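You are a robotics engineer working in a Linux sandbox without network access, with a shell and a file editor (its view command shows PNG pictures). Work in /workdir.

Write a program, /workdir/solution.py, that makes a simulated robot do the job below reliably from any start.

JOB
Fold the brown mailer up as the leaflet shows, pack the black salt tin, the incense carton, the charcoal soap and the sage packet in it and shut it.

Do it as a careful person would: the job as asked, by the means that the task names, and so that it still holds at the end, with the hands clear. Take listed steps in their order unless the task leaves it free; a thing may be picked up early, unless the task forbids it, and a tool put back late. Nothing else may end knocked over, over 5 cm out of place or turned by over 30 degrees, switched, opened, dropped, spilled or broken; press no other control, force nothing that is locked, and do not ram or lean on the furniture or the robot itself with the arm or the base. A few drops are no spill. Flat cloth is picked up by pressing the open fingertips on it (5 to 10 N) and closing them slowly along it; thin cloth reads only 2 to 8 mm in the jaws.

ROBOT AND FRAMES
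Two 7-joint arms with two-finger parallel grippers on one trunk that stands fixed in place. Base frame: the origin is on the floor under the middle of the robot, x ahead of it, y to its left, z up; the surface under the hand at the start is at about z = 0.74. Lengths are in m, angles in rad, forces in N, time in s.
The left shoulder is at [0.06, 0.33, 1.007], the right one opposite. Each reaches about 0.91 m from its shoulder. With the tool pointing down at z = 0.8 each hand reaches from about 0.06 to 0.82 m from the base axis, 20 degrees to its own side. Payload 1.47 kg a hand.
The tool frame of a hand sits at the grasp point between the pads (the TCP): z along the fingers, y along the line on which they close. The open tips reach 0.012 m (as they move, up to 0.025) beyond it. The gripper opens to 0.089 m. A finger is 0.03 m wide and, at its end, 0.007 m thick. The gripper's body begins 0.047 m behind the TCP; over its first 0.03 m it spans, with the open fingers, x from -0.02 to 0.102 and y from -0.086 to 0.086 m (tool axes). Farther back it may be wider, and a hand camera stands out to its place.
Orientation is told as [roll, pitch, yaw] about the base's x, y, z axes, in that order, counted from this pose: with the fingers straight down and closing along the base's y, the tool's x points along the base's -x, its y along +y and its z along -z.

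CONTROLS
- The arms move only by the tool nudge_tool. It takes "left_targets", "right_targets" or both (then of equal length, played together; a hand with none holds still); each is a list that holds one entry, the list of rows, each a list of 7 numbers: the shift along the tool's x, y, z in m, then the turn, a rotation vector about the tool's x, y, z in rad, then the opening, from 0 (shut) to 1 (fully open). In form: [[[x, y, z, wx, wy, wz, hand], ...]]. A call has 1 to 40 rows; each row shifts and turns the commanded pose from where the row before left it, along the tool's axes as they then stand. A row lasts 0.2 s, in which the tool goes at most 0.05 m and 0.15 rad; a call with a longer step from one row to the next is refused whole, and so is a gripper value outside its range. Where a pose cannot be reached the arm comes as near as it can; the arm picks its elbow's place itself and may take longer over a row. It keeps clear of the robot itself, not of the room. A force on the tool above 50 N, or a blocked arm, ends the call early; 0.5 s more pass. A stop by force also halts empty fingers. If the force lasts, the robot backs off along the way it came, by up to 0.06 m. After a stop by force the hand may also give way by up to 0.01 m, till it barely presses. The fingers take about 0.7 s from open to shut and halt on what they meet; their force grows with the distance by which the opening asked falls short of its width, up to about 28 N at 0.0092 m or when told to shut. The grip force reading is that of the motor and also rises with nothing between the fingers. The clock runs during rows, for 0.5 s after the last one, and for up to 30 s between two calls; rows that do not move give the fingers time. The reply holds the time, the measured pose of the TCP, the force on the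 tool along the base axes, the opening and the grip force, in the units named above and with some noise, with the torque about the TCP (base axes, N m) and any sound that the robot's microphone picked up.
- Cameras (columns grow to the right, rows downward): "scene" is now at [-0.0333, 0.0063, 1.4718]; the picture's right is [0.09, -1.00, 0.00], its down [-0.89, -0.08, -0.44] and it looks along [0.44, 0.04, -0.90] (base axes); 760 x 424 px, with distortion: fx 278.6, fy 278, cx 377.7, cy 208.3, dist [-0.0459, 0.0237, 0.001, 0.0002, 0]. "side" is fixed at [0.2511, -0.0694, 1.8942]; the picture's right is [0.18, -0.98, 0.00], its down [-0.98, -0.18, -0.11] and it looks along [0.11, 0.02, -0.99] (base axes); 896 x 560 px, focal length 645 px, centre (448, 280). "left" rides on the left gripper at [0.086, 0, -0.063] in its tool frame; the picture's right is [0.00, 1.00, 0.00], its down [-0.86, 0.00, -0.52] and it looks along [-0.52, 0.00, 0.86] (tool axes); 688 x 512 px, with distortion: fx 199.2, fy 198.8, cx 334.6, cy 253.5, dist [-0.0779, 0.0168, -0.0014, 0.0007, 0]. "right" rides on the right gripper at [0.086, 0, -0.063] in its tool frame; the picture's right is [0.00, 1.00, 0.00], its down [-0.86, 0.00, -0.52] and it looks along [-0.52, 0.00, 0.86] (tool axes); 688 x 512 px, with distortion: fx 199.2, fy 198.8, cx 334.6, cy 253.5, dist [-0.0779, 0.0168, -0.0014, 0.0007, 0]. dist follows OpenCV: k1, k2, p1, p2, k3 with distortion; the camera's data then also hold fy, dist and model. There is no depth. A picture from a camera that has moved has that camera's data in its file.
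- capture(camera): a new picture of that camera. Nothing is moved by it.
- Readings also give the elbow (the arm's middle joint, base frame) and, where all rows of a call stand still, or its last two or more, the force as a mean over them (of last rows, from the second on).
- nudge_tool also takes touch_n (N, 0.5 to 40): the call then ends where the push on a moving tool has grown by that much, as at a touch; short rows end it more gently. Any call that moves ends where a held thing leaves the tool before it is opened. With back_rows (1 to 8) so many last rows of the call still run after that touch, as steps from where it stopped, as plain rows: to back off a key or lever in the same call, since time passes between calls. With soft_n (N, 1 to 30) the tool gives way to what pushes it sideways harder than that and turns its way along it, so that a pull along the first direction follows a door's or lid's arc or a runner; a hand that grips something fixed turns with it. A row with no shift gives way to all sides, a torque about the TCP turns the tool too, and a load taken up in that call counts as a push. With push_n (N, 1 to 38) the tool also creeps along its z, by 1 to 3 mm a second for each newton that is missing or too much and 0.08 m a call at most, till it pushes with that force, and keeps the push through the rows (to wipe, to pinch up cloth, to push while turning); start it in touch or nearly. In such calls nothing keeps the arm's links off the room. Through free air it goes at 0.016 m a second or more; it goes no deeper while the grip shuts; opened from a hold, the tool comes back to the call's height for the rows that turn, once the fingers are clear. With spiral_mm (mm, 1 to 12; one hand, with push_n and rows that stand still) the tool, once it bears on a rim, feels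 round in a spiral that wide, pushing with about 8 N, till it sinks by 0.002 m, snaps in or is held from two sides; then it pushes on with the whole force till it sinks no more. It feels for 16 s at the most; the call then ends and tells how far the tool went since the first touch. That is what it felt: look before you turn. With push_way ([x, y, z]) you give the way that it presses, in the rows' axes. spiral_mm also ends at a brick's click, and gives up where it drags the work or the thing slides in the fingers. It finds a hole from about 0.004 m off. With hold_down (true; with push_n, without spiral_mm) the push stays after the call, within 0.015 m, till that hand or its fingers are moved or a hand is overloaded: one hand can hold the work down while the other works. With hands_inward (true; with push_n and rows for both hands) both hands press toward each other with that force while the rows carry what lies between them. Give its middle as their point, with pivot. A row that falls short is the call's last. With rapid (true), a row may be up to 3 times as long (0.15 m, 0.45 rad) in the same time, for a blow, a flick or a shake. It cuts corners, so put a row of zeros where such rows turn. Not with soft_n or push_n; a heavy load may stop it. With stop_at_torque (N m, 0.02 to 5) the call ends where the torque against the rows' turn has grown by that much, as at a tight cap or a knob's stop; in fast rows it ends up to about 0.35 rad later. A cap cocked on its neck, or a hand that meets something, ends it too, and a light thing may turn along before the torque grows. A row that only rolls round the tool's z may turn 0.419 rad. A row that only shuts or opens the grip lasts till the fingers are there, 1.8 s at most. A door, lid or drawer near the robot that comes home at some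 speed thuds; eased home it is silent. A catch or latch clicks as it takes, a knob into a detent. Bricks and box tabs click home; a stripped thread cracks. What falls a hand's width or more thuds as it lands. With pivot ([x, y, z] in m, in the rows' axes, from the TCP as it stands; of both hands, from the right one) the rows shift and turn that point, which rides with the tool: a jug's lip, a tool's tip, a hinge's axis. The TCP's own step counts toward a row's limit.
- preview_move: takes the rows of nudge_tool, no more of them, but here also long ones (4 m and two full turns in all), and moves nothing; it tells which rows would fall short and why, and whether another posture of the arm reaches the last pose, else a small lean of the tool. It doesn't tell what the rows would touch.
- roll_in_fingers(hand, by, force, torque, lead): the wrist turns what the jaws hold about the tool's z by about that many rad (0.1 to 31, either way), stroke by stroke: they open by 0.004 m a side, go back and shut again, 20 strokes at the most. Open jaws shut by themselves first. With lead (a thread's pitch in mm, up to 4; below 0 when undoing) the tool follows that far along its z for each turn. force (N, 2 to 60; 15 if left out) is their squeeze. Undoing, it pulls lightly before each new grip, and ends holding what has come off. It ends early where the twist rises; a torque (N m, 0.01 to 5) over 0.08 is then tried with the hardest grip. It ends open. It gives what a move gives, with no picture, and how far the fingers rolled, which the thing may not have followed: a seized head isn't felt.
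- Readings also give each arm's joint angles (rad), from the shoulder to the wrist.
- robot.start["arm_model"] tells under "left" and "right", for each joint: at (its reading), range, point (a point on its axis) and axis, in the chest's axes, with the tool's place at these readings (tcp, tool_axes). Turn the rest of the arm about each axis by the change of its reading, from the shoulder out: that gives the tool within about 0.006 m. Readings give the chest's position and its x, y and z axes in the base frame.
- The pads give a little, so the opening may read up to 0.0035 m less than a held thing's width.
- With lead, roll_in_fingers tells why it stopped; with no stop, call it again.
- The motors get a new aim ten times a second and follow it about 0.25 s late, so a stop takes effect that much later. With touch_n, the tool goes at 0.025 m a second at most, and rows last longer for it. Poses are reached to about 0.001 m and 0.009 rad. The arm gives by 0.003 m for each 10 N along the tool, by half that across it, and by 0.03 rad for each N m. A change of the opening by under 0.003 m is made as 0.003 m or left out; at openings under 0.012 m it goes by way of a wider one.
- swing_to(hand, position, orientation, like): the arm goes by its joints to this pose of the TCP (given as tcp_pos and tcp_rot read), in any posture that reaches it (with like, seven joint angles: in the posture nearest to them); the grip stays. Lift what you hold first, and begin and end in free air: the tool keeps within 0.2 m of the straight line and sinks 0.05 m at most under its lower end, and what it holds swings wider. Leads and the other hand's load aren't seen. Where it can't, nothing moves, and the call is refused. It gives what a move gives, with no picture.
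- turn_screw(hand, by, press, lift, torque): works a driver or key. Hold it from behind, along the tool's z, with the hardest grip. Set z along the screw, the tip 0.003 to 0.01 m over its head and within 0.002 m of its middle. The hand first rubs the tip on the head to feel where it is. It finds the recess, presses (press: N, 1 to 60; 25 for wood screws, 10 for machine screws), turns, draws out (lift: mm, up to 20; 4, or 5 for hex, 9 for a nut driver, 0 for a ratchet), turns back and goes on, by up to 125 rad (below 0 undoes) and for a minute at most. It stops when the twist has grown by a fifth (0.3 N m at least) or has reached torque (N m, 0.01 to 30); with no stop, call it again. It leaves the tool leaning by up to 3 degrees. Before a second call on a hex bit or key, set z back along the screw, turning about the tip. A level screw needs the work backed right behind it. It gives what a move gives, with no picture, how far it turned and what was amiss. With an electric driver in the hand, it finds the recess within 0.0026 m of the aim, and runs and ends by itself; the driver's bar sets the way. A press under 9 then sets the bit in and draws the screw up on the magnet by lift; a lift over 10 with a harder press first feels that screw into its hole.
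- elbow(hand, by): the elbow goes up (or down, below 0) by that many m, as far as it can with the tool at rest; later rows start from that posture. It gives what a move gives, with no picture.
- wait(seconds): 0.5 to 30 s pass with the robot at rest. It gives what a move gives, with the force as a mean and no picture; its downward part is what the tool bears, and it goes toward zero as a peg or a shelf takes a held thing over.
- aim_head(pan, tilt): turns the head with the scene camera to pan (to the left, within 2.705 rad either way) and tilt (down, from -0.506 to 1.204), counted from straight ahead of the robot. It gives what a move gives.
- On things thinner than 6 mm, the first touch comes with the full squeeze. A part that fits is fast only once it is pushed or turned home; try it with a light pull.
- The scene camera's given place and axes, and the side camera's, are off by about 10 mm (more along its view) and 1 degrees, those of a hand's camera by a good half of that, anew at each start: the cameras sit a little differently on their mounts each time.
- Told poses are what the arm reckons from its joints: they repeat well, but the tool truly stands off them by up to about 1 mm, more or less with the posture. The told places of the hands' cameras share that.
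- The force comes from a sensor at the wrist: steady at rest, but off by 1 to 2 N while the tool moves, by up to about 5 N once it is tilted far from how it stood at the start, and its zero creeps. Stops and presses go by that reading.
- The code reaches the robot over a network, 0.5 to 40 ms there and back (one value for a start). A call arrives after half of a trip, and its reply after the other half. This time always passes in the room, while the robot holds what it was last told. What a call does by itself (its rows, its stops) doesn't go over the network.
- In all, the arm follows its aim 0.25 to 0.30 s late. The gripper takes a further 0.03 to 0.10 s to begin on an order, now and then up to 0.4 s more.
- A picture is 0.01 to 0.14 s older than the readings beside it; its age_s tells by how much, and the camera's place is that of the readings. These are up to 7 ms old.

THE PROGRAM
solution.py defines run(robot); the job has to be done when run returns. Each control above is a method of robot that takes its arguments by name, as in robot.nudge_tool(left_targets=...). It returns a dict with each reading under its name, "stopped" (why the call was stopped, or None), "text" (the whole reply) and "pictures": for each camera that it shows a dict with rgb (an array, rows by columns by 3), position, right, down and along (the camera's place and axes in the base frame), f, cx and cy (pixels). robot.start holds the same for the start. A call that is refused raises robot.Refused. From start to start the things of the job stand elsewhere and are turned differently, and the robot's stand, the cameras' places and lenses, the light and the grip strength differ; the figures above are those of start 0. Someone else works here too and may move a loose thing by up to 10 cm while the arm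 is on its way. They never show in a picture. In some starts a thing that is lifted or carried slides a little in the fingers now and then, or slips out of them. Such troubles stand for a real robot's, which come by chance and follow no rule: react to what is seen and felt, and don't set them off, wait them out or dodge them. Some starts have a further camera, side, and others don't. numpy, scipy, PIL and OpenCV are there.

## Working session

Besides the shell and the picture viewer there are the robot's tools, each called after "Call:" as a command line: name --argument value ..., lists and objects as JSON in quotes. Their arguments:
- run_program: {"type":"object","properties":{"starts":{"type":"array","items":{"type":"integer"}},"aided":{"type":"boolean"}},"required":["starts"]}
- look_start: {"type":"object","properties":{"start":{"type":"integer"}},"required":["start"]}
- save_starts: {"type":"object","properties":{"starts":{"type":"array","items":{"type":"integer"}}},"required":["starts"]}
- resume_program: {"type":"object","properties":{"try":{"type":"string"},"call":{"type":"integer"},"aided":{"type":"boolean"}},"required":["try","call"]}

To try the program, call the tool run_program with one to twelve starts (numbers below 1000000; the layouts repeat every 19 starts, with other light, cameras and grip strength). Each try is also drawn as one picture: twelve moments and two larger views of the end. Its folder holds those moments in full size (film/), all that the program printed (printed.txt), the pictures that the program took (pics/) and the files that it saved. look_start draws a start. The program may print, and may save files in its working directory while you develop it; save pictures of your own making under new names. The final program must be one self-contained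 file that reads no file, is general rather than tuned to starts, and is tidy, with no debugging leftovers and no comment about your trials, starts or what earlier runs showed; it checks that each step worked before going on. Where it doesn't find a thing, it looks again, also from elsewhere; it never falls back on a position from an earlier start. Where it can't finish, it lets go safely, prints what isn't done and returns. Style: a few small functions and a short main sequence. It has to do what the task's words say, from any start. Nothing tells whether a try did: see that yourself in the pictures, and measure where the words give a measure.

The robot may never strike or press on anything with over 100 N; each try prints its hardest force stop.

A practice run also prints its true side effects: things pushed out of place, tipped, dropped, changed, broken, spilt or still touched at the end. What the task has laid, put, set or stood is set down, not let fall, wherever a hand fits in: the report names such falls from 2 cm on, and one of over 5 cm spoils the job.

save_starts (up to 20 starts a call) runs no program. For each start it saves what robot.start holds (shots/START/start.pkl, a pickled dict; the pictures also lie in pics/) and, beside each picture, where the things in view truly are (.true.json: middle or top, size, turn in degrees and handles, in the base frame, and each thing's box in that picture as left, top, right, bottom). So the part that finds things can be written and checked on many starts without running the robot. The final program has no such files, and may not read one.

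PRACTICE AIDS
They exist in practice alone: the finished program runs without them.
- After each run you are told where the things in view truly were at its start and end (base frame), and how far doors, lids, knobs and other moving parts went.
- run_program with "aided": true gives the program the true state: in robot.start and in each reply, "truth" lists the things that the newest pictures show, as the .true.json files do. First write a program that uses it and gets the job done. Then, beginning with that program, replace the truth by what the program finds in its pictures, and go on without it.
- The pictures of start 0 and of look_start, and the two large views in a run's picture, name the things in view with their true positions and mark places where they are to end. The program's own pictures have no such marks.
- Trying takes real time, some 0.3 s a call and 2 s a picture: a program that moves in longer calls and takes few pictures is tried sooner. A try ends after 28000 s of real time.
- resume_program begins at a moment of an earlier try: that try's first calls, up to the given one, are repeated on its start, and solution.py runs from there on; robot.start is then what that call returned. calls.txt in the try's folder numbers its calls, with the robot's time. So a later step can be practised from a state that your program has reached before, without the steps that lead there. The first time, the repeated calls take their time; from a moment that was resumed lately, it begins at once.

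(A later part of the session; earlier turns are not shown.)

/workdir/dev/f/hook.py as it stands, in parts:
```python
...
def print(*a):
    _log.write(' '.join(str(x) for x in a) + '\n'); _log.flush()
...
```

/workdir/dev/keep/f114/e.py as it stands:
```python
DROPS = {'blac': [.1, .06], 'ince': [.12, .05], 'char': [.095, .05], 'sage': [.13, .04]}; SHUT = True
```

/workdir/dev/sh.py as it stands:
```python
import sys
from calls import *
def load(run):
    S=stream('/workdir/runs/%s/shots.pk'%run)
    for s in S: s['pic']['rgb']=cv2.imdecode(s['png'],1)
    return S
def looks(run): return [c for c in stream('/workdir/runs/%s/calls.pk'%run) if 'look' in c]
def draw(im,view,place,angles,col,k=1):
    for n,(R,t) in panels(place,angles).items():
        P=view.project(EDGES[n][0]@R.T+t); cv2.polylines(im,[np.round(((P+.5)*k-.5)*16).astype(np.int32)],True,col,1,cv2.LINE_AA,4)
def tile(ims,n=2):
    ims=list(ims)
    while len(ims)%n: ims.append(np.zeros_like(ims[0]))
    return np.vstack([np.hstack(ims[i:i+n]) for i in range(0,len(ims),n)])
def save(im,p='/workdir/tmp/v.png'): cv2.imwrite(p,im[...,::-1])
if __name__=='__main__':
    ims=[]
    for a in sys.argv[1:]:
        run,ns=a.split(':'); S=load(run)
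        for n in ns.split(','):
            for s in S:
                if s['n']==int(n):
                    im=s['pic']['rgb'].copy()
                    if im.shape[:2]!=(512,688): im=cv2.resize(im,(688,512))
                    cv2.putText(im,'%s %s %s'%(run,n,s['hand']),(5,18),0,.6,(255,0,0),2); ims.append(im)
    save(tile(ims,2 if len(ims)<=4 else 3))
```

```bash
cd /workdir; head -5 runs/118_start208/log.txt | cut -c1-150; dev/py dev/calls.py 118_start208 506 512 l | cut -c1-100; dev/py - <<'E'
from sh import *
ims=[]
for run,lo,hi in (('118_start208',506,512),('117_start208',805,810)):
    for s in load(run):
        if lo<=s['n']<=hi and s['hand']=='left': ims.append(s['pic']['rgb']); print(run,s['n'])
save(tile(ims,2))
E
```

```text
510 fell_inside e[-0.6  1.4 -0.3] back=89/89 front=89/90 lbe=90/90 lfe=90/90 ll=85/90 lr=94/90 lw=90/90 tuck=8/9
532 FIND black True False t0 cf 0.09 [1 0] | cE 0.09 [-22  41] | Wf 0.18 [ 0 -1] | WE 0.10 [ 407 -161]
532 inside black salt tin True
507 travel nu |l tip[399.6  40.1 137.7] g49 F[-0.2  0.1 -0.7]
508 travel nu |l tip[346.4 116.8 139.8] g89 F[ 0.2 -0.1 -0.3]
  look 510 [0.385 0.031 1.   ] {'left rim': 94, 'left front ear': 90, 'left lining': 85, 'left wall'
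511 travel nu |l tip[-36.9  86.6 368.6] g89 F[ 0.1  0.2 -0.7]
512 travel nu |l tip[-37.   86.3 368.2] g89 F[-0.1  0.3 -0.7]
118_start208 509
117_start208 808
```

View /workdir/tmp/v.png

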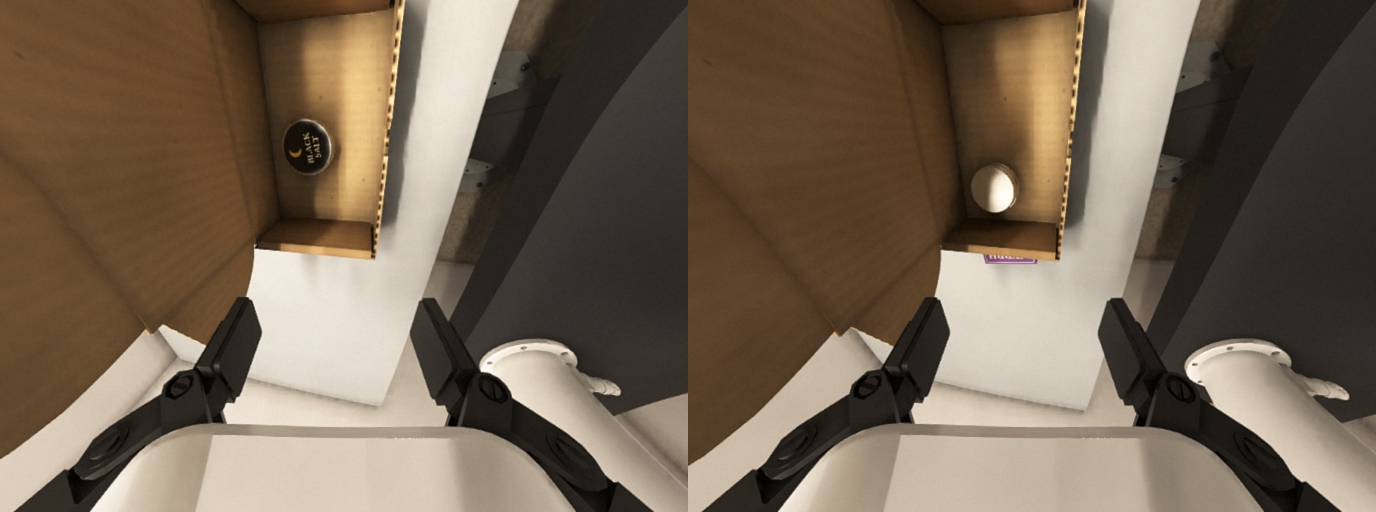

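```bash
cd /workdir && cp dev/keep/solution_114.py solution.py && wc -l solution.py dev/f/*.py && cat dev/f/drop.py && cat dev/f/e.py
```

```text
  1398 solution.py
     1 dev/f/cheat.py
   234 dev/f/core.py
    45 dev/f/drop.py
     1 dev/f/e.py
   252 dev/f/fold.py
    43 dev/f/frame.py
   124 dev/f/hook.py
   127 dev/f/mailer.py
    42 dev/f/main.py
   218 dev/f/pack.py
   202 dev/f/room.py
   196 dev/f/see.py
    97 dev/f/shut.py
     1 dev/f/state.py
  2981 total


def where(b, M, tag, good=None):
    STATE['fresh'] = {}
    for c in ('right', 'left', 'side' if 'side' in b.robot.start['pictures'] else 'scene'):
        b.robot.capture(camera=c)
    T = STATE['fresh']; m = T.get('brown mailer'); F = Frame((*m['centre'][:2], m['yaw'] + 90)) if m else M
    print(STATE['n'], tag, m and np.round(m['centre'][:2], 3), '; '.join('%s %s %s t%s' % (g.name[:5], np.round((np.array(T[g.name]['centre']) - F.point(0, 0, 0)) @ F.R * 1e3).astype(int), round((T[g.name]['yaw'] - F.place[2] + 90) % 180 - 90), T[g.name].get('tilt', '')) for g in goods() if g.name in T and abs(T[g.name]['centre'][1] - F.place[1]) < .28 and (good is None or g.name == good.name)))


_carry = carry
def carry(b, good, hand, way, **options):
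    M, todo = STATE['M'], DROPS.get(good.name[:4]); STATE['good'] = good
    if todo and len(way) == 3 and abs(M.tip(way[-1], way[-1][2])[2] - .09) < .003 and abs(M.tip(way[-1], way[-1][2])[1]) < .04:
        v = todo.pop(0); steps = [s[0] for s in b.steps({hand: way}, .005, .13)]
        if isinstance(v, tuple):
            b.move(hand, [M.pose((-.03, SIDE[hand] * v[0], .075), 0, (0, SIDE[hand] * v[1]), b.gap[hand])])
        else:
            n = next((i for i, s in enumerate(steps) if SIDE[hand] * M.tip(s, s[2])[1] < v), len(steps) - 1)
            b.move(hand, steps[:n + 1][::-4][::-1])
        b.carrying = None; gap = b.gap[hand]
        b.move(hand, [b.here(hand, gap=good.width + .006)] * 4)
        if isinstance(v, tuple): b.move(hand, [b.here(hand, (0, 0, .03)), M.pose((-.03, SIDE[hand] * v[0], .11), 0, (-8, 0), b.gap[hand])])
        b.move(hand, [b.here(hand, gap=gap)] * 4)
        where(b, M, 'DROP %s %s' % (hand, v), good)
        return _carry(b, good, hand, [b.here(hand)])
    return _carry(b, good, hand, way, **options)


_drag = drag
def drag(b, hand, frame, *a):
    _drag(b, hand, frame, *a); where(b, STATE['M'], 'dragged %s' % np.round(np.ravel(a[:2]) * 1e3).astype(int), None if frame is STATE['M'] else STATE.get('good'))


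def run(robot):
    b, M, room = resume(robot); STATE['M'] = M
    try:
        if RESUME['n'] == 506:
            STATE['good'] = good = room.goods[0]; good.fallen = True; b.carrying = None
            assert not fell_inside(b, M, room, good, 'left'); home(b, 'left', M, 40)
        for good in room.goods:
            STATE['good'] = good; pack(b, M, room, good); where(b, M, 'PACKED')
        shut(b, M)
    except Stuck as e:
        print('Stopped', e)
DROPS = {'blac': [.07], 'ince': [.12, .105, .05], 'char': [.115, .045], 'sage': [.125, .11, .035]}
```

```bash
cd /workdir && cat dev/f/pack.py
```

```text
GRIP = .011         # height of the fingertips over the table as they shut on a thing
CARRY = .043        # and while they carry it
SLIM = .0165        # and between things in the box: any deeper, the thick of the fingers would push those aside


class Slipped(Exception):
    """The thing has left the fingers."""


def grip_pose(good, place, z, gap):
    return Frame(place).pose((-good.ahead, 0, z), 0, (good.lean, 0), gap)


def cramped(M, room, points):
    """By how much these points of a hand come too near the walls, the leaflet or the mailer's upright parts."""
    return max(0, .025 - room.free(points).min()) + max(0, .03 - cKDTree(M.upright()).query(points)[0].min())


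def best_grip(b, M, room, good, hand, spots=()):
    """The thing's place with the yaw at which the hand is freest, there and at any further spots."""
    def fault(yaw):
        total = .005 * abs((SIDE[hand] * yaw + 140) % 360 - 180) / 180
        for spot in (good.place, *spots):
            p, R, gap = grip_pose(good, (*spot[:2], yaw + b.arm[hand].swept(good.place, spot)), GRIP, min(good.width + .03, FULL))
            tips = p + vec(*[(x, y, .02) for x in (-.015, 0, .015) for y in (-gap / 2 - .006, gap / 2 + .006)]) @ R.T
            total += cramped(M, room, np.vstack([tips, p + BODY @ R.T])) + max(0, .015 - apart(tips, room.neighbours(good)).min())
            total += b.arm[hand].solve(p, R)[1]
        return total

    return vec(*good.place[:2], min(good.place[2] + np.arange(0, 360, 20 if good.round else 180), key=fault))


def hover(b, M, room, good, hand, spots):
    """Bring the open hand right over a thing, wherever it lies now; returns the place of the grip."""
    for _ in range(6):
        place = best_grip(b, M, room, good, hand, spots)
        b.rise(hand, TABLE + .21)
        b.swing(hand, grip_pose(good, place, .2, FULL))
        views = [b.view(hand)]
        b.move(hand, [grip_pose(good, place, .09, FULL)], touch_n=10)
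        if not room.find(good, (views + [b.view(hand)], place)):
            seek(b, room, good)
        turn = 0 if good.round else (good.place[2] - place[2] + 90) % 180 - 90
        if good.on_edge or np.hypot(*np.subtract(good.place, place)[:2]) < .015 and abs(turn) < 12:
            return vec(*good.place[:2], place[2] + turn)
    raise Stuck(f'the {good.name} is out of reach')


def drag(b, hand, frame, start, end, lean):
    """Press the shut fingertips on what lies at one spot and slide them to another."""
    entry = min(start[0], -.025), start[1]      # the way down keeps clear of the lid
    b.rise(hand, TABLE + .2)
    b.swing(hand, frame.pose((*entry, .18), 0, lean))
    if not b.move(hand, [frame.pose((*spot, .08), 0, lean) for spot in (entry, start)], touch_n=10):
        b.touch(hand, (0, 0, -.085))
        for _ in range(3):
            b.move(hand, [b.here(hand, (0, 0, (b.force(hand)[2] - 5) * .0004))] * 3)
        b.touch(hand, frame.R @ vec(*end - start, 0), 15, .004)
    b.rise(hand, TABLE + .115)


def drag_clear(b, M, room, good, hand):
    """Slide a thing away from the mailer or a neighbour, to make room for the fingers; if it is on edge, lay it flat."""
    near = np.vstack([edges(M.place, M.angles)[0][:, :2], room.neighbours(good)])

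    def clearance(heading):
        end, camera = (Frame((*good.place[:2], heading)).point(*p) for p in ((.06, 0, 0), (.18, 0, .09)))
        return min(apart(end, near), 3 * room.free(camera), end[0] - room.front + .02)

    heading = max(good.place[2] + vec(90, 270) if good.on_edge else range(0, 360, 15), key=clearance)
    by_box = apart(good.place, M.upright()) < .075
    frame = Frame((*good.place[:2], M.place[2] if by_box else heading + 180))
    way = rot('z', heading - frame.place[2])[:2, 0]
    from_behind = good.on_edge and apart(frame.point(*way * -.042, 0), near) > .02
    start, end = np.outer((-.042, .005) if from_behind else (.004, .074), way)
    drag(b, hand, frame, start, end, way * 10 - (8 * by_box, 0))
    good.place = (*frame.spot(end)[:2], good.place[2])


def pick(b, M, room, good, hand, spots=()):
    """Grip a thing gently; returns the place of the grip."""
    for _ in range(7):
        place, wide = hover(b, M, room, good, hand, spots), min(good.width + .03, FULL)
        b.move(hand, [b.here(hand, gap=wide)] * 2)
        way_down = [grip_pose(good, place, z, wide) for z in (.04, GRIP)]
        if good.on_edge or apart(place, M.upright()) < .075 or b.move(hand, way_down, touch_n=6):
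            drag_clear(b, M, room, good, hand)
            continue
        b.move(hand, [b.here(hand, gap=good.width + .004)])
        for squeeze in (.003, .006):
            b.move(hand, [b.here(hand, gap=good.width - squeeze)] * 6)
            if b.now[hand + '_gripper_force'] > (12 if good.round else 3):
                break
        if b.holds(hand) and abs(b.now[hand + '_opening'] - good.width) < .005:
            b.carrying = hand
            return place
        b.move(hand, [b.here(hand, gap=wide)] * 3)
    raise Stuck(f'the {good.name} could not be picked up')


def carry(b, good, hand, way, **options):
    """Move with a thing in the fingers, and keep track of where it is."""
    (b.move if options else b.travel)(hand, way, **{'step': .02, **options})
    p, R = b.pose(hand)
    good.place = (*(p - R[:, 0] * good.ahead)[:2], np.degrees(np.arctan2(-R[0, 1], R[1, 1])))
    if not b.holds(hand):
        b.carrying, good.fallen = None, True
        raise Slipped


def set_down(b, good, hand, place, low):
    """Lower a held thing till the fingertips are this low, let go and rise; False if it is caught too high up to be let go."""
    carry(b, good, hand, [grip_pose(good, place, CARRY + BOARD, b.gap[hand])], touch_n=8)
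    carry(b, good, hand, [grip_pose(good, place, low, b.gap[hand])], step=.002, touch_n=4)
    if Frame(place).tip(b.pose(hand), good.width)[2] > BOARD + GRIP + HIGH + .004:
        return False
    b.carrying = None
    b.move(hand, [b.here(hand, gap=good.width + .005)] * 4)
    b.move(hand, [grip_pose(good, place, z, good.width + .005) for z in (.035, .09)], step=.01)
    return True


def park(b, M, room, good, busy):
    """Put a thing that lies in the way aside."""
    hand, spot = parking(room, good, busy, M.place)
    place = pick(b, M, room, good, hand, [spot])
    spot = (*spot, place[2] + b.arm[hand].swept(place, spot))
    with suppress(Slipped):
        carry(b, good, hand, [grip_pose(good, p, CARRY, b.gap[hand]) for p in (place, spot)])
        if not set_down(b, good, hand, spot, GRIP - .003):
            raise Stuck(f'the {good.name} could not be put aside')
        return
    hover(b, M, room, good, hand, ())


def bring(b, M, room, good, hand, place):
    """Carry a thing low over the table and round the lid to the side of the box, turn it square and lift it over the wall."""
    s, gap = SIDE[hand], b.gap[hand]
    gate = M.pose((-.025, s * .255, CARRY + .005), s * 30, (good.lean, 0), gap)
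    first, last = grip_pose(good, place, CARRY, gap), vec(*M.spot((-.025, s * .255))[:2])

    def route(via):
        return [first] + [grip_pose(good, (*p[:2], place[2] + b.arm[hand].swept(place, p)), CARRY, gap) for p in (via, last)]

    def fault(via):
        body = np.vstack([p + BODY @ R.T for (p, R, _), in b.steps({hand: route(via)}, .02, .13)])
        return cramped(M, room, body) + .02 * apart([place[:2], last], [via]).sum()

    carry(b, good, hand, route(min([last] + [M.spot((u, s * v)) for u in (.03, .07, .12, .2) for v in (.26, .29, .32)], key=fault)))
    b.swing(hand, gate)
    carry(b, good, hand, [b.here(hand)])
    over = [grip_pose(good, M.spot((good.spot[0], v)), .09, gap) for v in (s * .09, good.spot[1])]
    carry(b, good, hand, [M.pose((-.03, s * .16, .09), s * 15, (good.lean, 0), gap), *over])


def put_in(b, M, good, hand):
    """From over the box, set a thing down on its spot."""
    for _ in range(3):
        M.look()
        carry(b, good, hand, [grip_pose(good, M.spot(good.spot), .09, b.gap[hand])])
        if set_down(b, good, hand, M.spot(good.spot), SLIM if good.spot[1] == MIDDLE else GRIP + .002):
            return
        carry(b, good, hand, [b.here(hand, (0, 0, .04))])
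    raise Stuck(f'the {good.name} does not go into the box')


def shove(b, M, good, hand):
    """The hand is too wide to set a thing down by a side wall: push it there by opening the fingers beside it."""
    def at(opened, z):
        first = good.spot[1] - np.sign(good.spot[1]) * (good.width / 2 + .016)
        return M.pose((.013, first + (MIDDLE - first) * opened, z), 0, (-12.5, 0), .05 * opened)

    b.move(hand, [at(0, .05)] * 4)
    if not b.move(hand, [at(0, SLIM)], touch_n=6):
        b.move(hand, [at(opened, SLIM) for opened in np.linspace(.08, 1, 14).repeat(2)])
    b.move(hand, [(*at(1, .09)[:2], b.gap[hand])], step=.01)


def fell_inside(b, M, room, good, hand):
    """After a slip: whether the thing has come down in the box. If so, slide it to its spot."""
    s, within = SIDE[hand], partial(np.clip, a_min=(-.035, -.05), a_max=(.018, .05))
    b.rise(hand, TABLE + .16)
    if not M.covers(good.place, .05):
        return False
    for _ in range(3):
        b.travel(hand, [M.pose((-.03, 0, .14), 0, (-10, 0), FULL), M.pose((-.04, s * .086, .14), s * 90, (-10, 0), FULL)])
        seek(b, room, good, ([M.look()[HANDS.index(hand)]], M.place))
        if not M.covers(good.place):
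            return False
        start = within(M.local(good.place))
        end = within(start + good.spot - M.local(good.place))
        if not good.on_edge and np.hypot(*(end - start)) < .007:
            break
        drag(b, hand, M, start, end, (-300 * max(0, start[0] + .022, end[0] + .022), -250 * start[1]))
    return True


def pack(b, M, room, good):
    """Put a thing on its spot in the box."""
    for _ in range(5):
        hand = 'left' if good.place[1] > M.place[1] else 'right'
        place = pick(b, M, room, good, hand)
        try:
            bring(b, M, room, good, hand, place)
            put_in(b, M, good, hand)
        except Slipped:
            if not fell_inside(b, M, room, good, hand):
                home(b, hand, M, SIDE[hand] * 40)
                continue
        if good in room.goods[:2]:
            shove(b, M, good, hand)
        b.move(hand, [b.here(hand, M.R @ vec(-.025, 0, .025))])
        home(b, hand, M, SIDE[hand] * 40)
        good.place = None
        return
    raise Stuck(f'the {good.name} could not be packed')
```

```bash
cd /workdir && cat dev/f/room.py && cat dev/f/mailer.py && cat dev/f/main.py
```

```text
def block(long, wide):
    return mirrored([(-long / 2, wide / 2), (long / 2, wide / 2)])


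def placed(points, place):
    return np.array(points)[..., :2] @ rot('z', place[2])[:2, :2].T + place[:2]


class Map:
    """What the views show of a level patch, seen from straight above: its edges and its colour."""

    def __init__(self, views, centre, half, z, cell):
        axes = [np.arange(c - h, c + h, cell) for c, h in zip(centre, half)]
        self.cell, self.grid = cell, np.stack(np.meshgrid(*axes, [z], indexing='ij'), -1)[:, :, 0]
        shades = np.array([view.sample(view.shade, view.project(self.grid)) for view in views])
        slope = (np.gradient(shades, axis=1) + 1j * np.gradient(shades, axis=2)) * (1 / cell)
        edges = (slope ** 2).sum(-1) * (1 / ((np.abs(slope) ** 2).sum(-1) + 30 ** 2))
        self.edges = np.nansum(edges, 0) / np.maximum(np.isfinite(edges).sum(0), 1)
        self.colour = np.ma.median(np.ma.masked_invalid(shades), 0).filled(0)

    def like(self, colour):
        """How near each spot comes to this colour, from 0 to 1; brightness counts less, as things may glare."""
        off = cv2.GaussianBlur(self.colour, (0, 0), .005 / self.cell) - colour
        light = off.mean(-1)
        return 1 / (1 + ((off - light[..., None]) ** 2).sum(-1) / .12 ** 2 + (light / .4) ** 2)

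    def match(self, outline, yaws, tint=None, allowed=1, sides=1):
        """Score and place (x, y, yaw) at which an outline (its weakest of so many sides) fits the edges, and its area a tint."""
        def total(image, kernel):
            return cv2.filter2D(image.astype(np.float32), -1, kernel.astype(np.float32), borderType=cv2.BORDER_CONSTANT)

        def agreement(rim):
            return (total(self.edges.real, rim.real) + total(self.edges.imag, rim.imag)) / np.abs(rim).sum()

        size, best = int(np.linalg.norm(outline, axis=1).max() / self.cell) + 3, (-1, None)
        for yaw in yaws:
            area = np.zeros((2 * size + 1,) * 2, np.float32)
            corners = placed(outline, vec(0, 0, yaw)) / self.cell + size
            cv2.fillPoly(area, [np.round(corners[:, ::-1] * 16).astype(np.int32)], 1, shift=4)
            slope = np.dstack(np.gradient(cv2.GaussianBlur(area, (0, 0), .7))) @ (1, 1j)
            side = np.round((np.angle(slope, deg=True) - yaw) / 90) % sides
            score = np.min([agreement(slope ** 2 * (side == i)) for i in range(sides)], 0) * allowed
            if tint is not None:
                score *= total(tint, area / area.sum())
            if score.max() > best[0]:
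                best = score.max(), vec(*self.grid.reshape(-1, 3)[score.argmax(), :2], yaw)
        return best


class Good:
    """One of the things to be packed: its shape and colour, how it is held and where it goes."""

    def __init__(self, name, outline, colour, width, spot, ahead, lean):
        self.name, self.outline, self.colour, self.width = name, outline, colour, width
        self.spot, self.ahead, self.lean = spot, ahead, lean
        self.round, self.place, self.fallen, self.on_edge = outline is DISC, None, False, False


HIGH = .019         # height of all four things
MIDDLE = -.007      # where the soap lies in the box, between the tin and the carton
DISC = [(.0215 * np.cos(a), -.0215 * np.sin(a)) for a in np.arange(24) * np.pi / 12]     # the label on the tin
DESK, STAND = (.58, 1.23), (.193, .42)      # sizes of the table and of the leaflet's foot


def goods():
    """In the order of packing. The jaws close along each outline's second axis; colours are relative to the table's."""
    return [Good('black salt tin', DISC, (-.58, -.65, -.77), .049, (.016, .008), 0, -15),
            Good('incense carton', block(.066, .036), (-.12, -.39, -.1), .036, (.016, -.029), .012, -8),
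            Good('charcoal soap', block(.06, .038), (.12, .12, .09), .038, (.018, MIDDLE), .012, -9),
            Good('sage packet', block(.03, .072), (-.09, 0, -.21), .072, (-.031, 0), 0, 0)]


def apart(points, others):
    """Distance from each point to the nearest of the others, seen from above."""
    return cKDTree(np.reshape(others, (-1, np.shape(others)[-1]))[:, :2]).query(np.array(points)[..., :2])[0]


BODY = vec(*[(x, s * y, z) for s in (1, -1) for x, y, z in (        # corners of a hand and its camera, in tool axes
    (.105, .022, -.056), (.018, .086, -.045), (-.018, .086, -.045), (.037, .05, -.077), (-.058, .02, -.077), (-.04, .05, -.077))])
BLANK = edges((0, 0, 0), {})[0][::3]
BESIDE = np.mgrid[-.05:.131:.02, -.32:.321:.02].T.reshape(-1, 2)    # where the hands work low down beside the mailer


class Room:
    """The table, the walls round it, the leaflet's stand and the things to be packed."""

    def __init__(self, views, blank):
        self.goods = goods()
        top = Map(views, (.5, 0), (.45, .85), TABLE, .005)
        self.desk = top.match(block(*DESK), [0])[1]
        self.front = self.desk[0] - DESK[0] / 2
        warm = np.clip((top.colour[..., 0] - top.colour[..., 2]) / .1, 0, 1) * (apart(top.grid, placed(BLANK, blank)) > .055)
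        on_desk = (np.abs(top.grid[..., :2] - self.desk[:2]) < np.subtract(DESK, STAND) / 2 + .02).all(-1)
        self.stand = top.match(block(*STAND), range(-30, 31, 2), warm, on_desk)[1] - (.01, -.007, 0)

    def free(self, points):
        """How far points keep from the walls and the leaflet, which leans back."""
        h = points[..., 2] - TABLE if points.shape[-1] > 2 else 0
        u, v = np.moveaxis((points[..., :2] - self.stand[:2]) @ rot('z', self.stand[2])[:2, :2], -1, 0)
        leaflet = np.maximum(np.maximum(.5 * h - u - STAND[0] / 2, np.abs(v) - STAND[1] / 2), h - .28)
        return np.minimum(leaflet, np.minimum(self.front + DESK[0] - points[..., 0], DESK[1] / 2 - np.abs(points[..., 1] - self.desk[1])))

    def others(self, good):
        return [g for g in self.goods if g is not good and g.place is not None]

    def neighbours(self, good):
        """Points on the outlines of the other things that still lie on the table."""
        return np.vstack([(0, 0)] + [placed(along(g.outline, .01)[0], g.place) for g in self.others(good)])

    def sight(self, good, views, centre, on_edge):
        """Score and place of a thing's top, flat or on edge; on the whole table, or round a spot that the last view shows best."""
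        z, outline = (.035, block(np.ptp(good.outline, axis=0).max(), HIGH)) if on_edge else (HIGH, good.outline)
        top = Map(views, *((self.desk, np.divide(DESK, 2)) if centre is None else (centre, (.15, .15))), TABLE + z, .0025)
        allowed = (self.free(top.grid) > .02) & (apart(top.grid, [(0, 0, 0)] + [g.place for g in self.others(good)]) > .03)
        tint = top.like(good.colour)
        if good.round and good.fallen:      # the tin's side and underside are as grey as the table
            tint = np.maximum(tint, .6 * top.like(0))
        score, place = top.match(outline, [0] if outline is DISC else range(0, 180, 10), tint, allowed, 4)
        top = Map(views if centre is None else views[-1:], place, (.06, .06), TABLE + z, .0007)
        place = top.match(outline, [0] if outline is DISC else place[2] + np.arange(-8, 9, 2), None, apart(top.grid, [place]) < .008)[1]
        return score * (1.3 if on_edge else 1), tuple(place), on_edge

    def find(self, good, *looks, least=.1):
        """Place a thing by the best of these looks (views, centre); False if none shows it."""
        score, place, on_edge = max(self.sight(good, *look, on_edge) for look in looks for on_edge in {False, good.fallen})
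        if score >= least:
            good.place, good.on_edge = place, on_edge
        return score >= least


def arm_length(hand, points):
    return apart(points, [(.06, SIDE[hand] * .33)])


def work_places(room):
    """Where the mailer is best folded, in easy reach and with room for the hands: while its front wall lies flat, and after."""
    def first(place):
        return vec(max(place[0], room.front + .14), *place[1:])

    def fault(place):
        sides = room.free(placed([(u, v) for u in (-.05, .09) for v in np.arange(-.3, .41, .05)], place)).min()
        near, far = arm_length('left', placed([(-.095, .128), (.3, .025)], place))
        lacks = .02 - sides, .035 - room.free(placed(BLANK, first(place))).min(), far - .69, (.28 - near) * .3
        return np.maximum(0, lacks).sum() + .02 * np.hypot(2 * (place[0] - .39), place[1] - .04)

    best = min((vec(room.front + x, y, 0) for x in np.arange(.09, .205, .01) for y in np.arange(.03, .2, .01)), key=fault)
    return first(best), best


def slide_path(room, start, end):
    """Places through which the flat blank can slide, bowed aside as far as the leaflet and the walls demand."""
    end = end + (0, 0, 360 * np.round((start[2] - end[2]) / 360))
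    t = np.linspace(0, 1, 25)[:, None]
    bow = np.minimum(1, 4 * np.minimum(t, 1 - t))

    def fault(path):
        points = np.array([placed(BLANK[::2], p) for p in path])
        free, over = room.free(points).min(1), room.front - points[..., 0].min(1)
        return (np.maximum(0, min(.02, free[0]) - free).sum() + np.maximum(0, over - max(.05, over[0])).sum() * .3
                + .02 * np.linalg.norm(np.diff(path[:, :2], axis=0), axis=1).sum())

    return min((start + (end - start) * t + bow * (x, y, 0) for x in np.arange(-4, 4) * .025 for y in np.arange(-2, 7) * .025), key=fault)


PRESS = mirrored([(-.09, .05), (0, .125), (0, .195), (.14, .06)]) + [(.175, 0), (.255, 0)]


def stroke(room, path):
    """Two spots on the blank for the left and the right hand, and how much of the path they can take it along."""
    def usable(hand, spot):
        at = np.array([placed(spot, p) for p in path])
        p, R, _ = Frame((0, 0, 0)).pose((0, 0, 0), OUT[hand])
        body = (p + BODY * (1, .6, 1) @ R.T) + np.pad(at, ((0, 0), (0, 1)))[:, None]
        return ((at[:, 0] > room.front + .03) & (room.free(body).min(1) > .025) & (np.abs(arm_length(hand, at) - .47) < .21)
                & (SIDE[hand] * at[:, 1] > -.17)), at

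    options = []
    for a, c in permutations(PRESS, 2):
        (left, p), (right, q) = usable('left', a), usable('right', c)
        span = np.linalg.norm(p[0] - q[0])
        good = left & right & (p[:, 1] - q[:, 1] > .16) & (np.abs(path[:, 2] - path[0, 2]) < 50) & (span > .24)
        options.append((np.cumprod(good).sum(), span, a, c))
    count, _, a, c = max(options)
    return {'left': a, 'right': c}, path[:count]


def parking(room, good, busy, mailer):
    """A hand, and a free spot for a thing that lies in the way; a spot in the middle if only the far hand has room for it."""
    spots = np.mgrid[room.front + .05:.7:.01, -.55:.55:.01].T.reshape(-1, 2)
    crowded = 3 * (.11 - apart(spots, [g.place for g in room.others(good)]))

    def best(hand, *lacks):
        lacks += crowded, .14 - room.free(spots), np.abs(arm_length(hand, spots) - .48) - .15, -.05 - SIDE[hand] * spots[:, 1]
        fault = np.maximum(0, lacks).sum(0) + .02 * apart(spots, [good.place])
        return fault.min(), hand, spots[fault.argmin()]

    near, far = (best(hand, 3 * (.08 - apart(spots, busy))) for hand in (HANDS if good.place[1] > 0 else HANDS[::-1]))
    if abs(good.place[1]) < .05 and arm_length(far[1], good.place) < .68:
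        return min(near, far)[1:]
    return (near if near[0] < far[0] + .015 else best(near[1], np.abs(spots[:, 1]), .13 - apart(spots, [mailer])))[1:]


class Mailer(Frame):
    """The mailer as last seen: its origin is under the middle of its floor, u points to the lid, v to the left."""

    def __init__(self, b, place):
        super().__init__(place)
        self.b, self.angles = b, {}

    def look(self, expected=()):
        """Take a picture with each hand and bring the place up to date, given the creases' expected angles."""
        self.angles.update(expected)
        views = [self.b.view(h) for h in HANDS]
        starts = self.place, search_mailer(views, self.angles, self.place, vec(.1, .1, 32))
        near, far = (fit_mailer(views, start, self.angles, list(self.angles)) for start in starts)
        self.place = (far if far[0] > 1.3 * near[0] else near)[1]
        return views

    def measure(self, name, expected):
        """Look whether a crease rests at about the expected angle; returns that angle or the lesser one found."""
        before, views = self.place, self.look({name: expected})
        if crease_angle(views, self.place, self.angles, name, expected) != expected:
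            self.place = before
            self.look({name: crease_angle(views, before, self.angles, name, expected)})
        return self.angles[name]

    def local(self, place):
        return (np.subtract(place, self.place) @ self.R)[:2]

    def covers(self, place, margin=0.):
        return (np.abs(self.local(place)) < vec(.0563, .0932) + margin).all()

    def upright(self):
        """Points on the edges that stand off the table; the others are put out of the way, at the base."""
        points = edges(self.place, self.angles)[0]
        return points * (points[:, 2:] > TABLE + .01)


def survey(b, again=False):
    """Pictures of the whole table from both hands, each turned four ways; again from higher up, ending out of the way."""
    views, spots = [], [(.36, .22, .39, 15), (.38, .25, .36, 90), (.36, .22, .29, 180), (.34, .18, .27, 270)]
    for hand in HANDS:
        b.rise(hand, TABLE + .38)
    for x, y, z, yaw in spots + spots[:again]:
        for hand in HANDS:
            b.swing(hand, Frame((0, 0, 0)).pose((x, SIDE[hand] * y, z + .05 * again), SIDE[hand] * yaw, (0, 0), FULL))
        views += [b.view(h) for h in HANDS]
    return views


def seek(b, room, good, *looks):
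    """Look for a thing on the whole table, and in any looks already taken."""
    if not room.find(good, *looks, (survey(b, again=True), None), least=.04 if good.fallen else .1):
        raise Stuck(f'the {good.name} is not to be seen')


def calibrate(b, views):
    """Find the flat blank, and from its known shape how the cameras sit on the hands."""
    place = search_mailer(views[:2], {}, vec(.45, 0, 0), vec(.24, .4, 176))
    return fit_mailer(views, place, {}, mounts=list(b.mount.values()), spans=(12, 8, 4, 2, 2))[1]


def home(b, hand, M, yaw=None, over=.12):
    """Take a hand up and out to its own side, open it and set its posture afresh."""
    b.rise(hand, TABLE + over)
    p, R, gap = M.pose((-.03, SIDE[hand] * .26, .2), OUT[hand] if yaw is None else yaw, (0, 0), FULL)
    if abs(b.now[hand + '_joint angles'][6]) > 2:
        b.travel(hand, [b.here(hand, (0, 0, max(0, p[2] - b.aim[hand][0][2])), gap)])
    else:
        Q = b.aim[hand][1]
        b.travel(hand, [(p, turned(np.cross(Q[:, 2], R[:, 2])) @ Q, gap)])
    b.swing(hand, (p, R, gap))


def slide(b, spots, path, force=6.5):
    """Press on the blank with both hands and take it along a path."""
    def poses(places, z):
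        return {h: [Frame((*placed(spots[h], p), 0)).pose((0, 0, z[h]), OUT[h]) for p in places] for h in HANDS}

    b.go(poses(path[:1], dict.fromkeys(HANDS, .17)))
    for hand in HANDS:
        b.swing(hand, b.here(hand))
    b.go(poses(path[:1], dict.fromkeys(HANDS, .02)))
    b.go(poses(path[:1], dict.fromkeys(HANDS, -.005)), touch_n=3)
    z = {h: Frame(path[0]).tip(b.pose(h), 0)[2] for h in HANDS}
    for _ in range(3):
        z = {h: z[h] - (force - b.force(h)[2]) * .0004 for h in HANDS}
        b.go(poses(path[[0] * 3], z))
    b.go(poses(path, z), step=.005, touch_n=25)
    b.go(poses(path[-1:], dict.fromkeys(HANDS, .17)))


def make_room(b, M, room, first, later):
    """Slide the blank to where it can be folded, and first put aside what lies in the way."""
    for _ in range(20):
        for hand in HANDS:
            home(b, hand, Frame(first))
        M.look()
        off = np.hypot(*(M.place - first)[:2]) > .01 or abs((M.place[2] + 180) % 360 - 180) > 3
        path = slide_path(room, M.place, first) if off else M.place[None]
        busy = np.vstack([placed(BLANK, p) for p in path] + [placed(BESIDE, later)])
        in_the_way = [g for g in room.goods if apart(g.place, busy) < .06]
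        if in_the_way:
            park(b, M, room, in_the_way[0], busy)
        elif off:
            spots, path = stroke(room, path)
            if len(path) < 2:
                break
            slide(b, spots, path)
            M.place = path[-1]
        else:
            return
    raise Stuck('there is no room to fold the mailer')


def draw_near(b, M, place):
    """With its front wall up, the mailer can stand so near the table's edge that its far end is in easy reach."""
    for _ in range(3):
        if M.place[0] < place[0] + .012:
            return
        home(b, 'right', M)
        slide(b, {h: (0, SIDE[h] * .195) for h in HANDS}, np.linspace(M.place, place, 10))
        M.place = place
        for hand in HANDS:
            home(b, hand, M)
        M.look()
    raise Stuck('the mailer does not slide')


def get_ready(b):
    """Find the mailer, the room round it and the things; slide the mailer to where it can be folded."""
    views = survey(b)
    M = Mailer(b, calibrate(b, views))
    room = Room(views, M.place)
    for hand in HANDS:
        b.arm[hand].wide = DESK[1] / 2 + SIDE[hand] * room.desk[1] - .155
    for good in room.goods:
        if not room.find(good, (views, None)):
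            seek(b, room, good)
    first, later = work_places(room)
    make_room(b, M, room, first, later)
    M.place = calibrate(b, survey(b))
    return M, room, later


def let_go(b, hand):
    """Set down what the hand carries, open it a little and lift it clear."""
    if b.carrying == hand:
        b.touch(hand, (0, 0, -.1), 4)
        b.carrying = None
    b.move(hand, [b.here(hand, gap=min(FULL, b.now[hand + '_opening'] + .008))] * 3)
    b.touch(hand, (0, 0, .1), 10)


def run(robot):
    b, left_to_do = Hands(robot), ['fold the mailer', *(f'pack the {good.name}' for good in goods()), 'shut the mailer']
    try:
        M, room, place = get_ready(b)
        fold_up(b, M, place)
        left_to_do.pop(0)
        for good in room.goods:
            pack(b, M, room, good)
            left_to_do.pop(0)
        shut(b, M)
    except (Stuck, robot.Refused) as why:
        for hand in HANDS:
            with suppress(Stuck, robot.Refused):
                let_go(b, hand)
        print(f'Stopped: {why}. Not done: {", ".join(left_to_do)}.')
```

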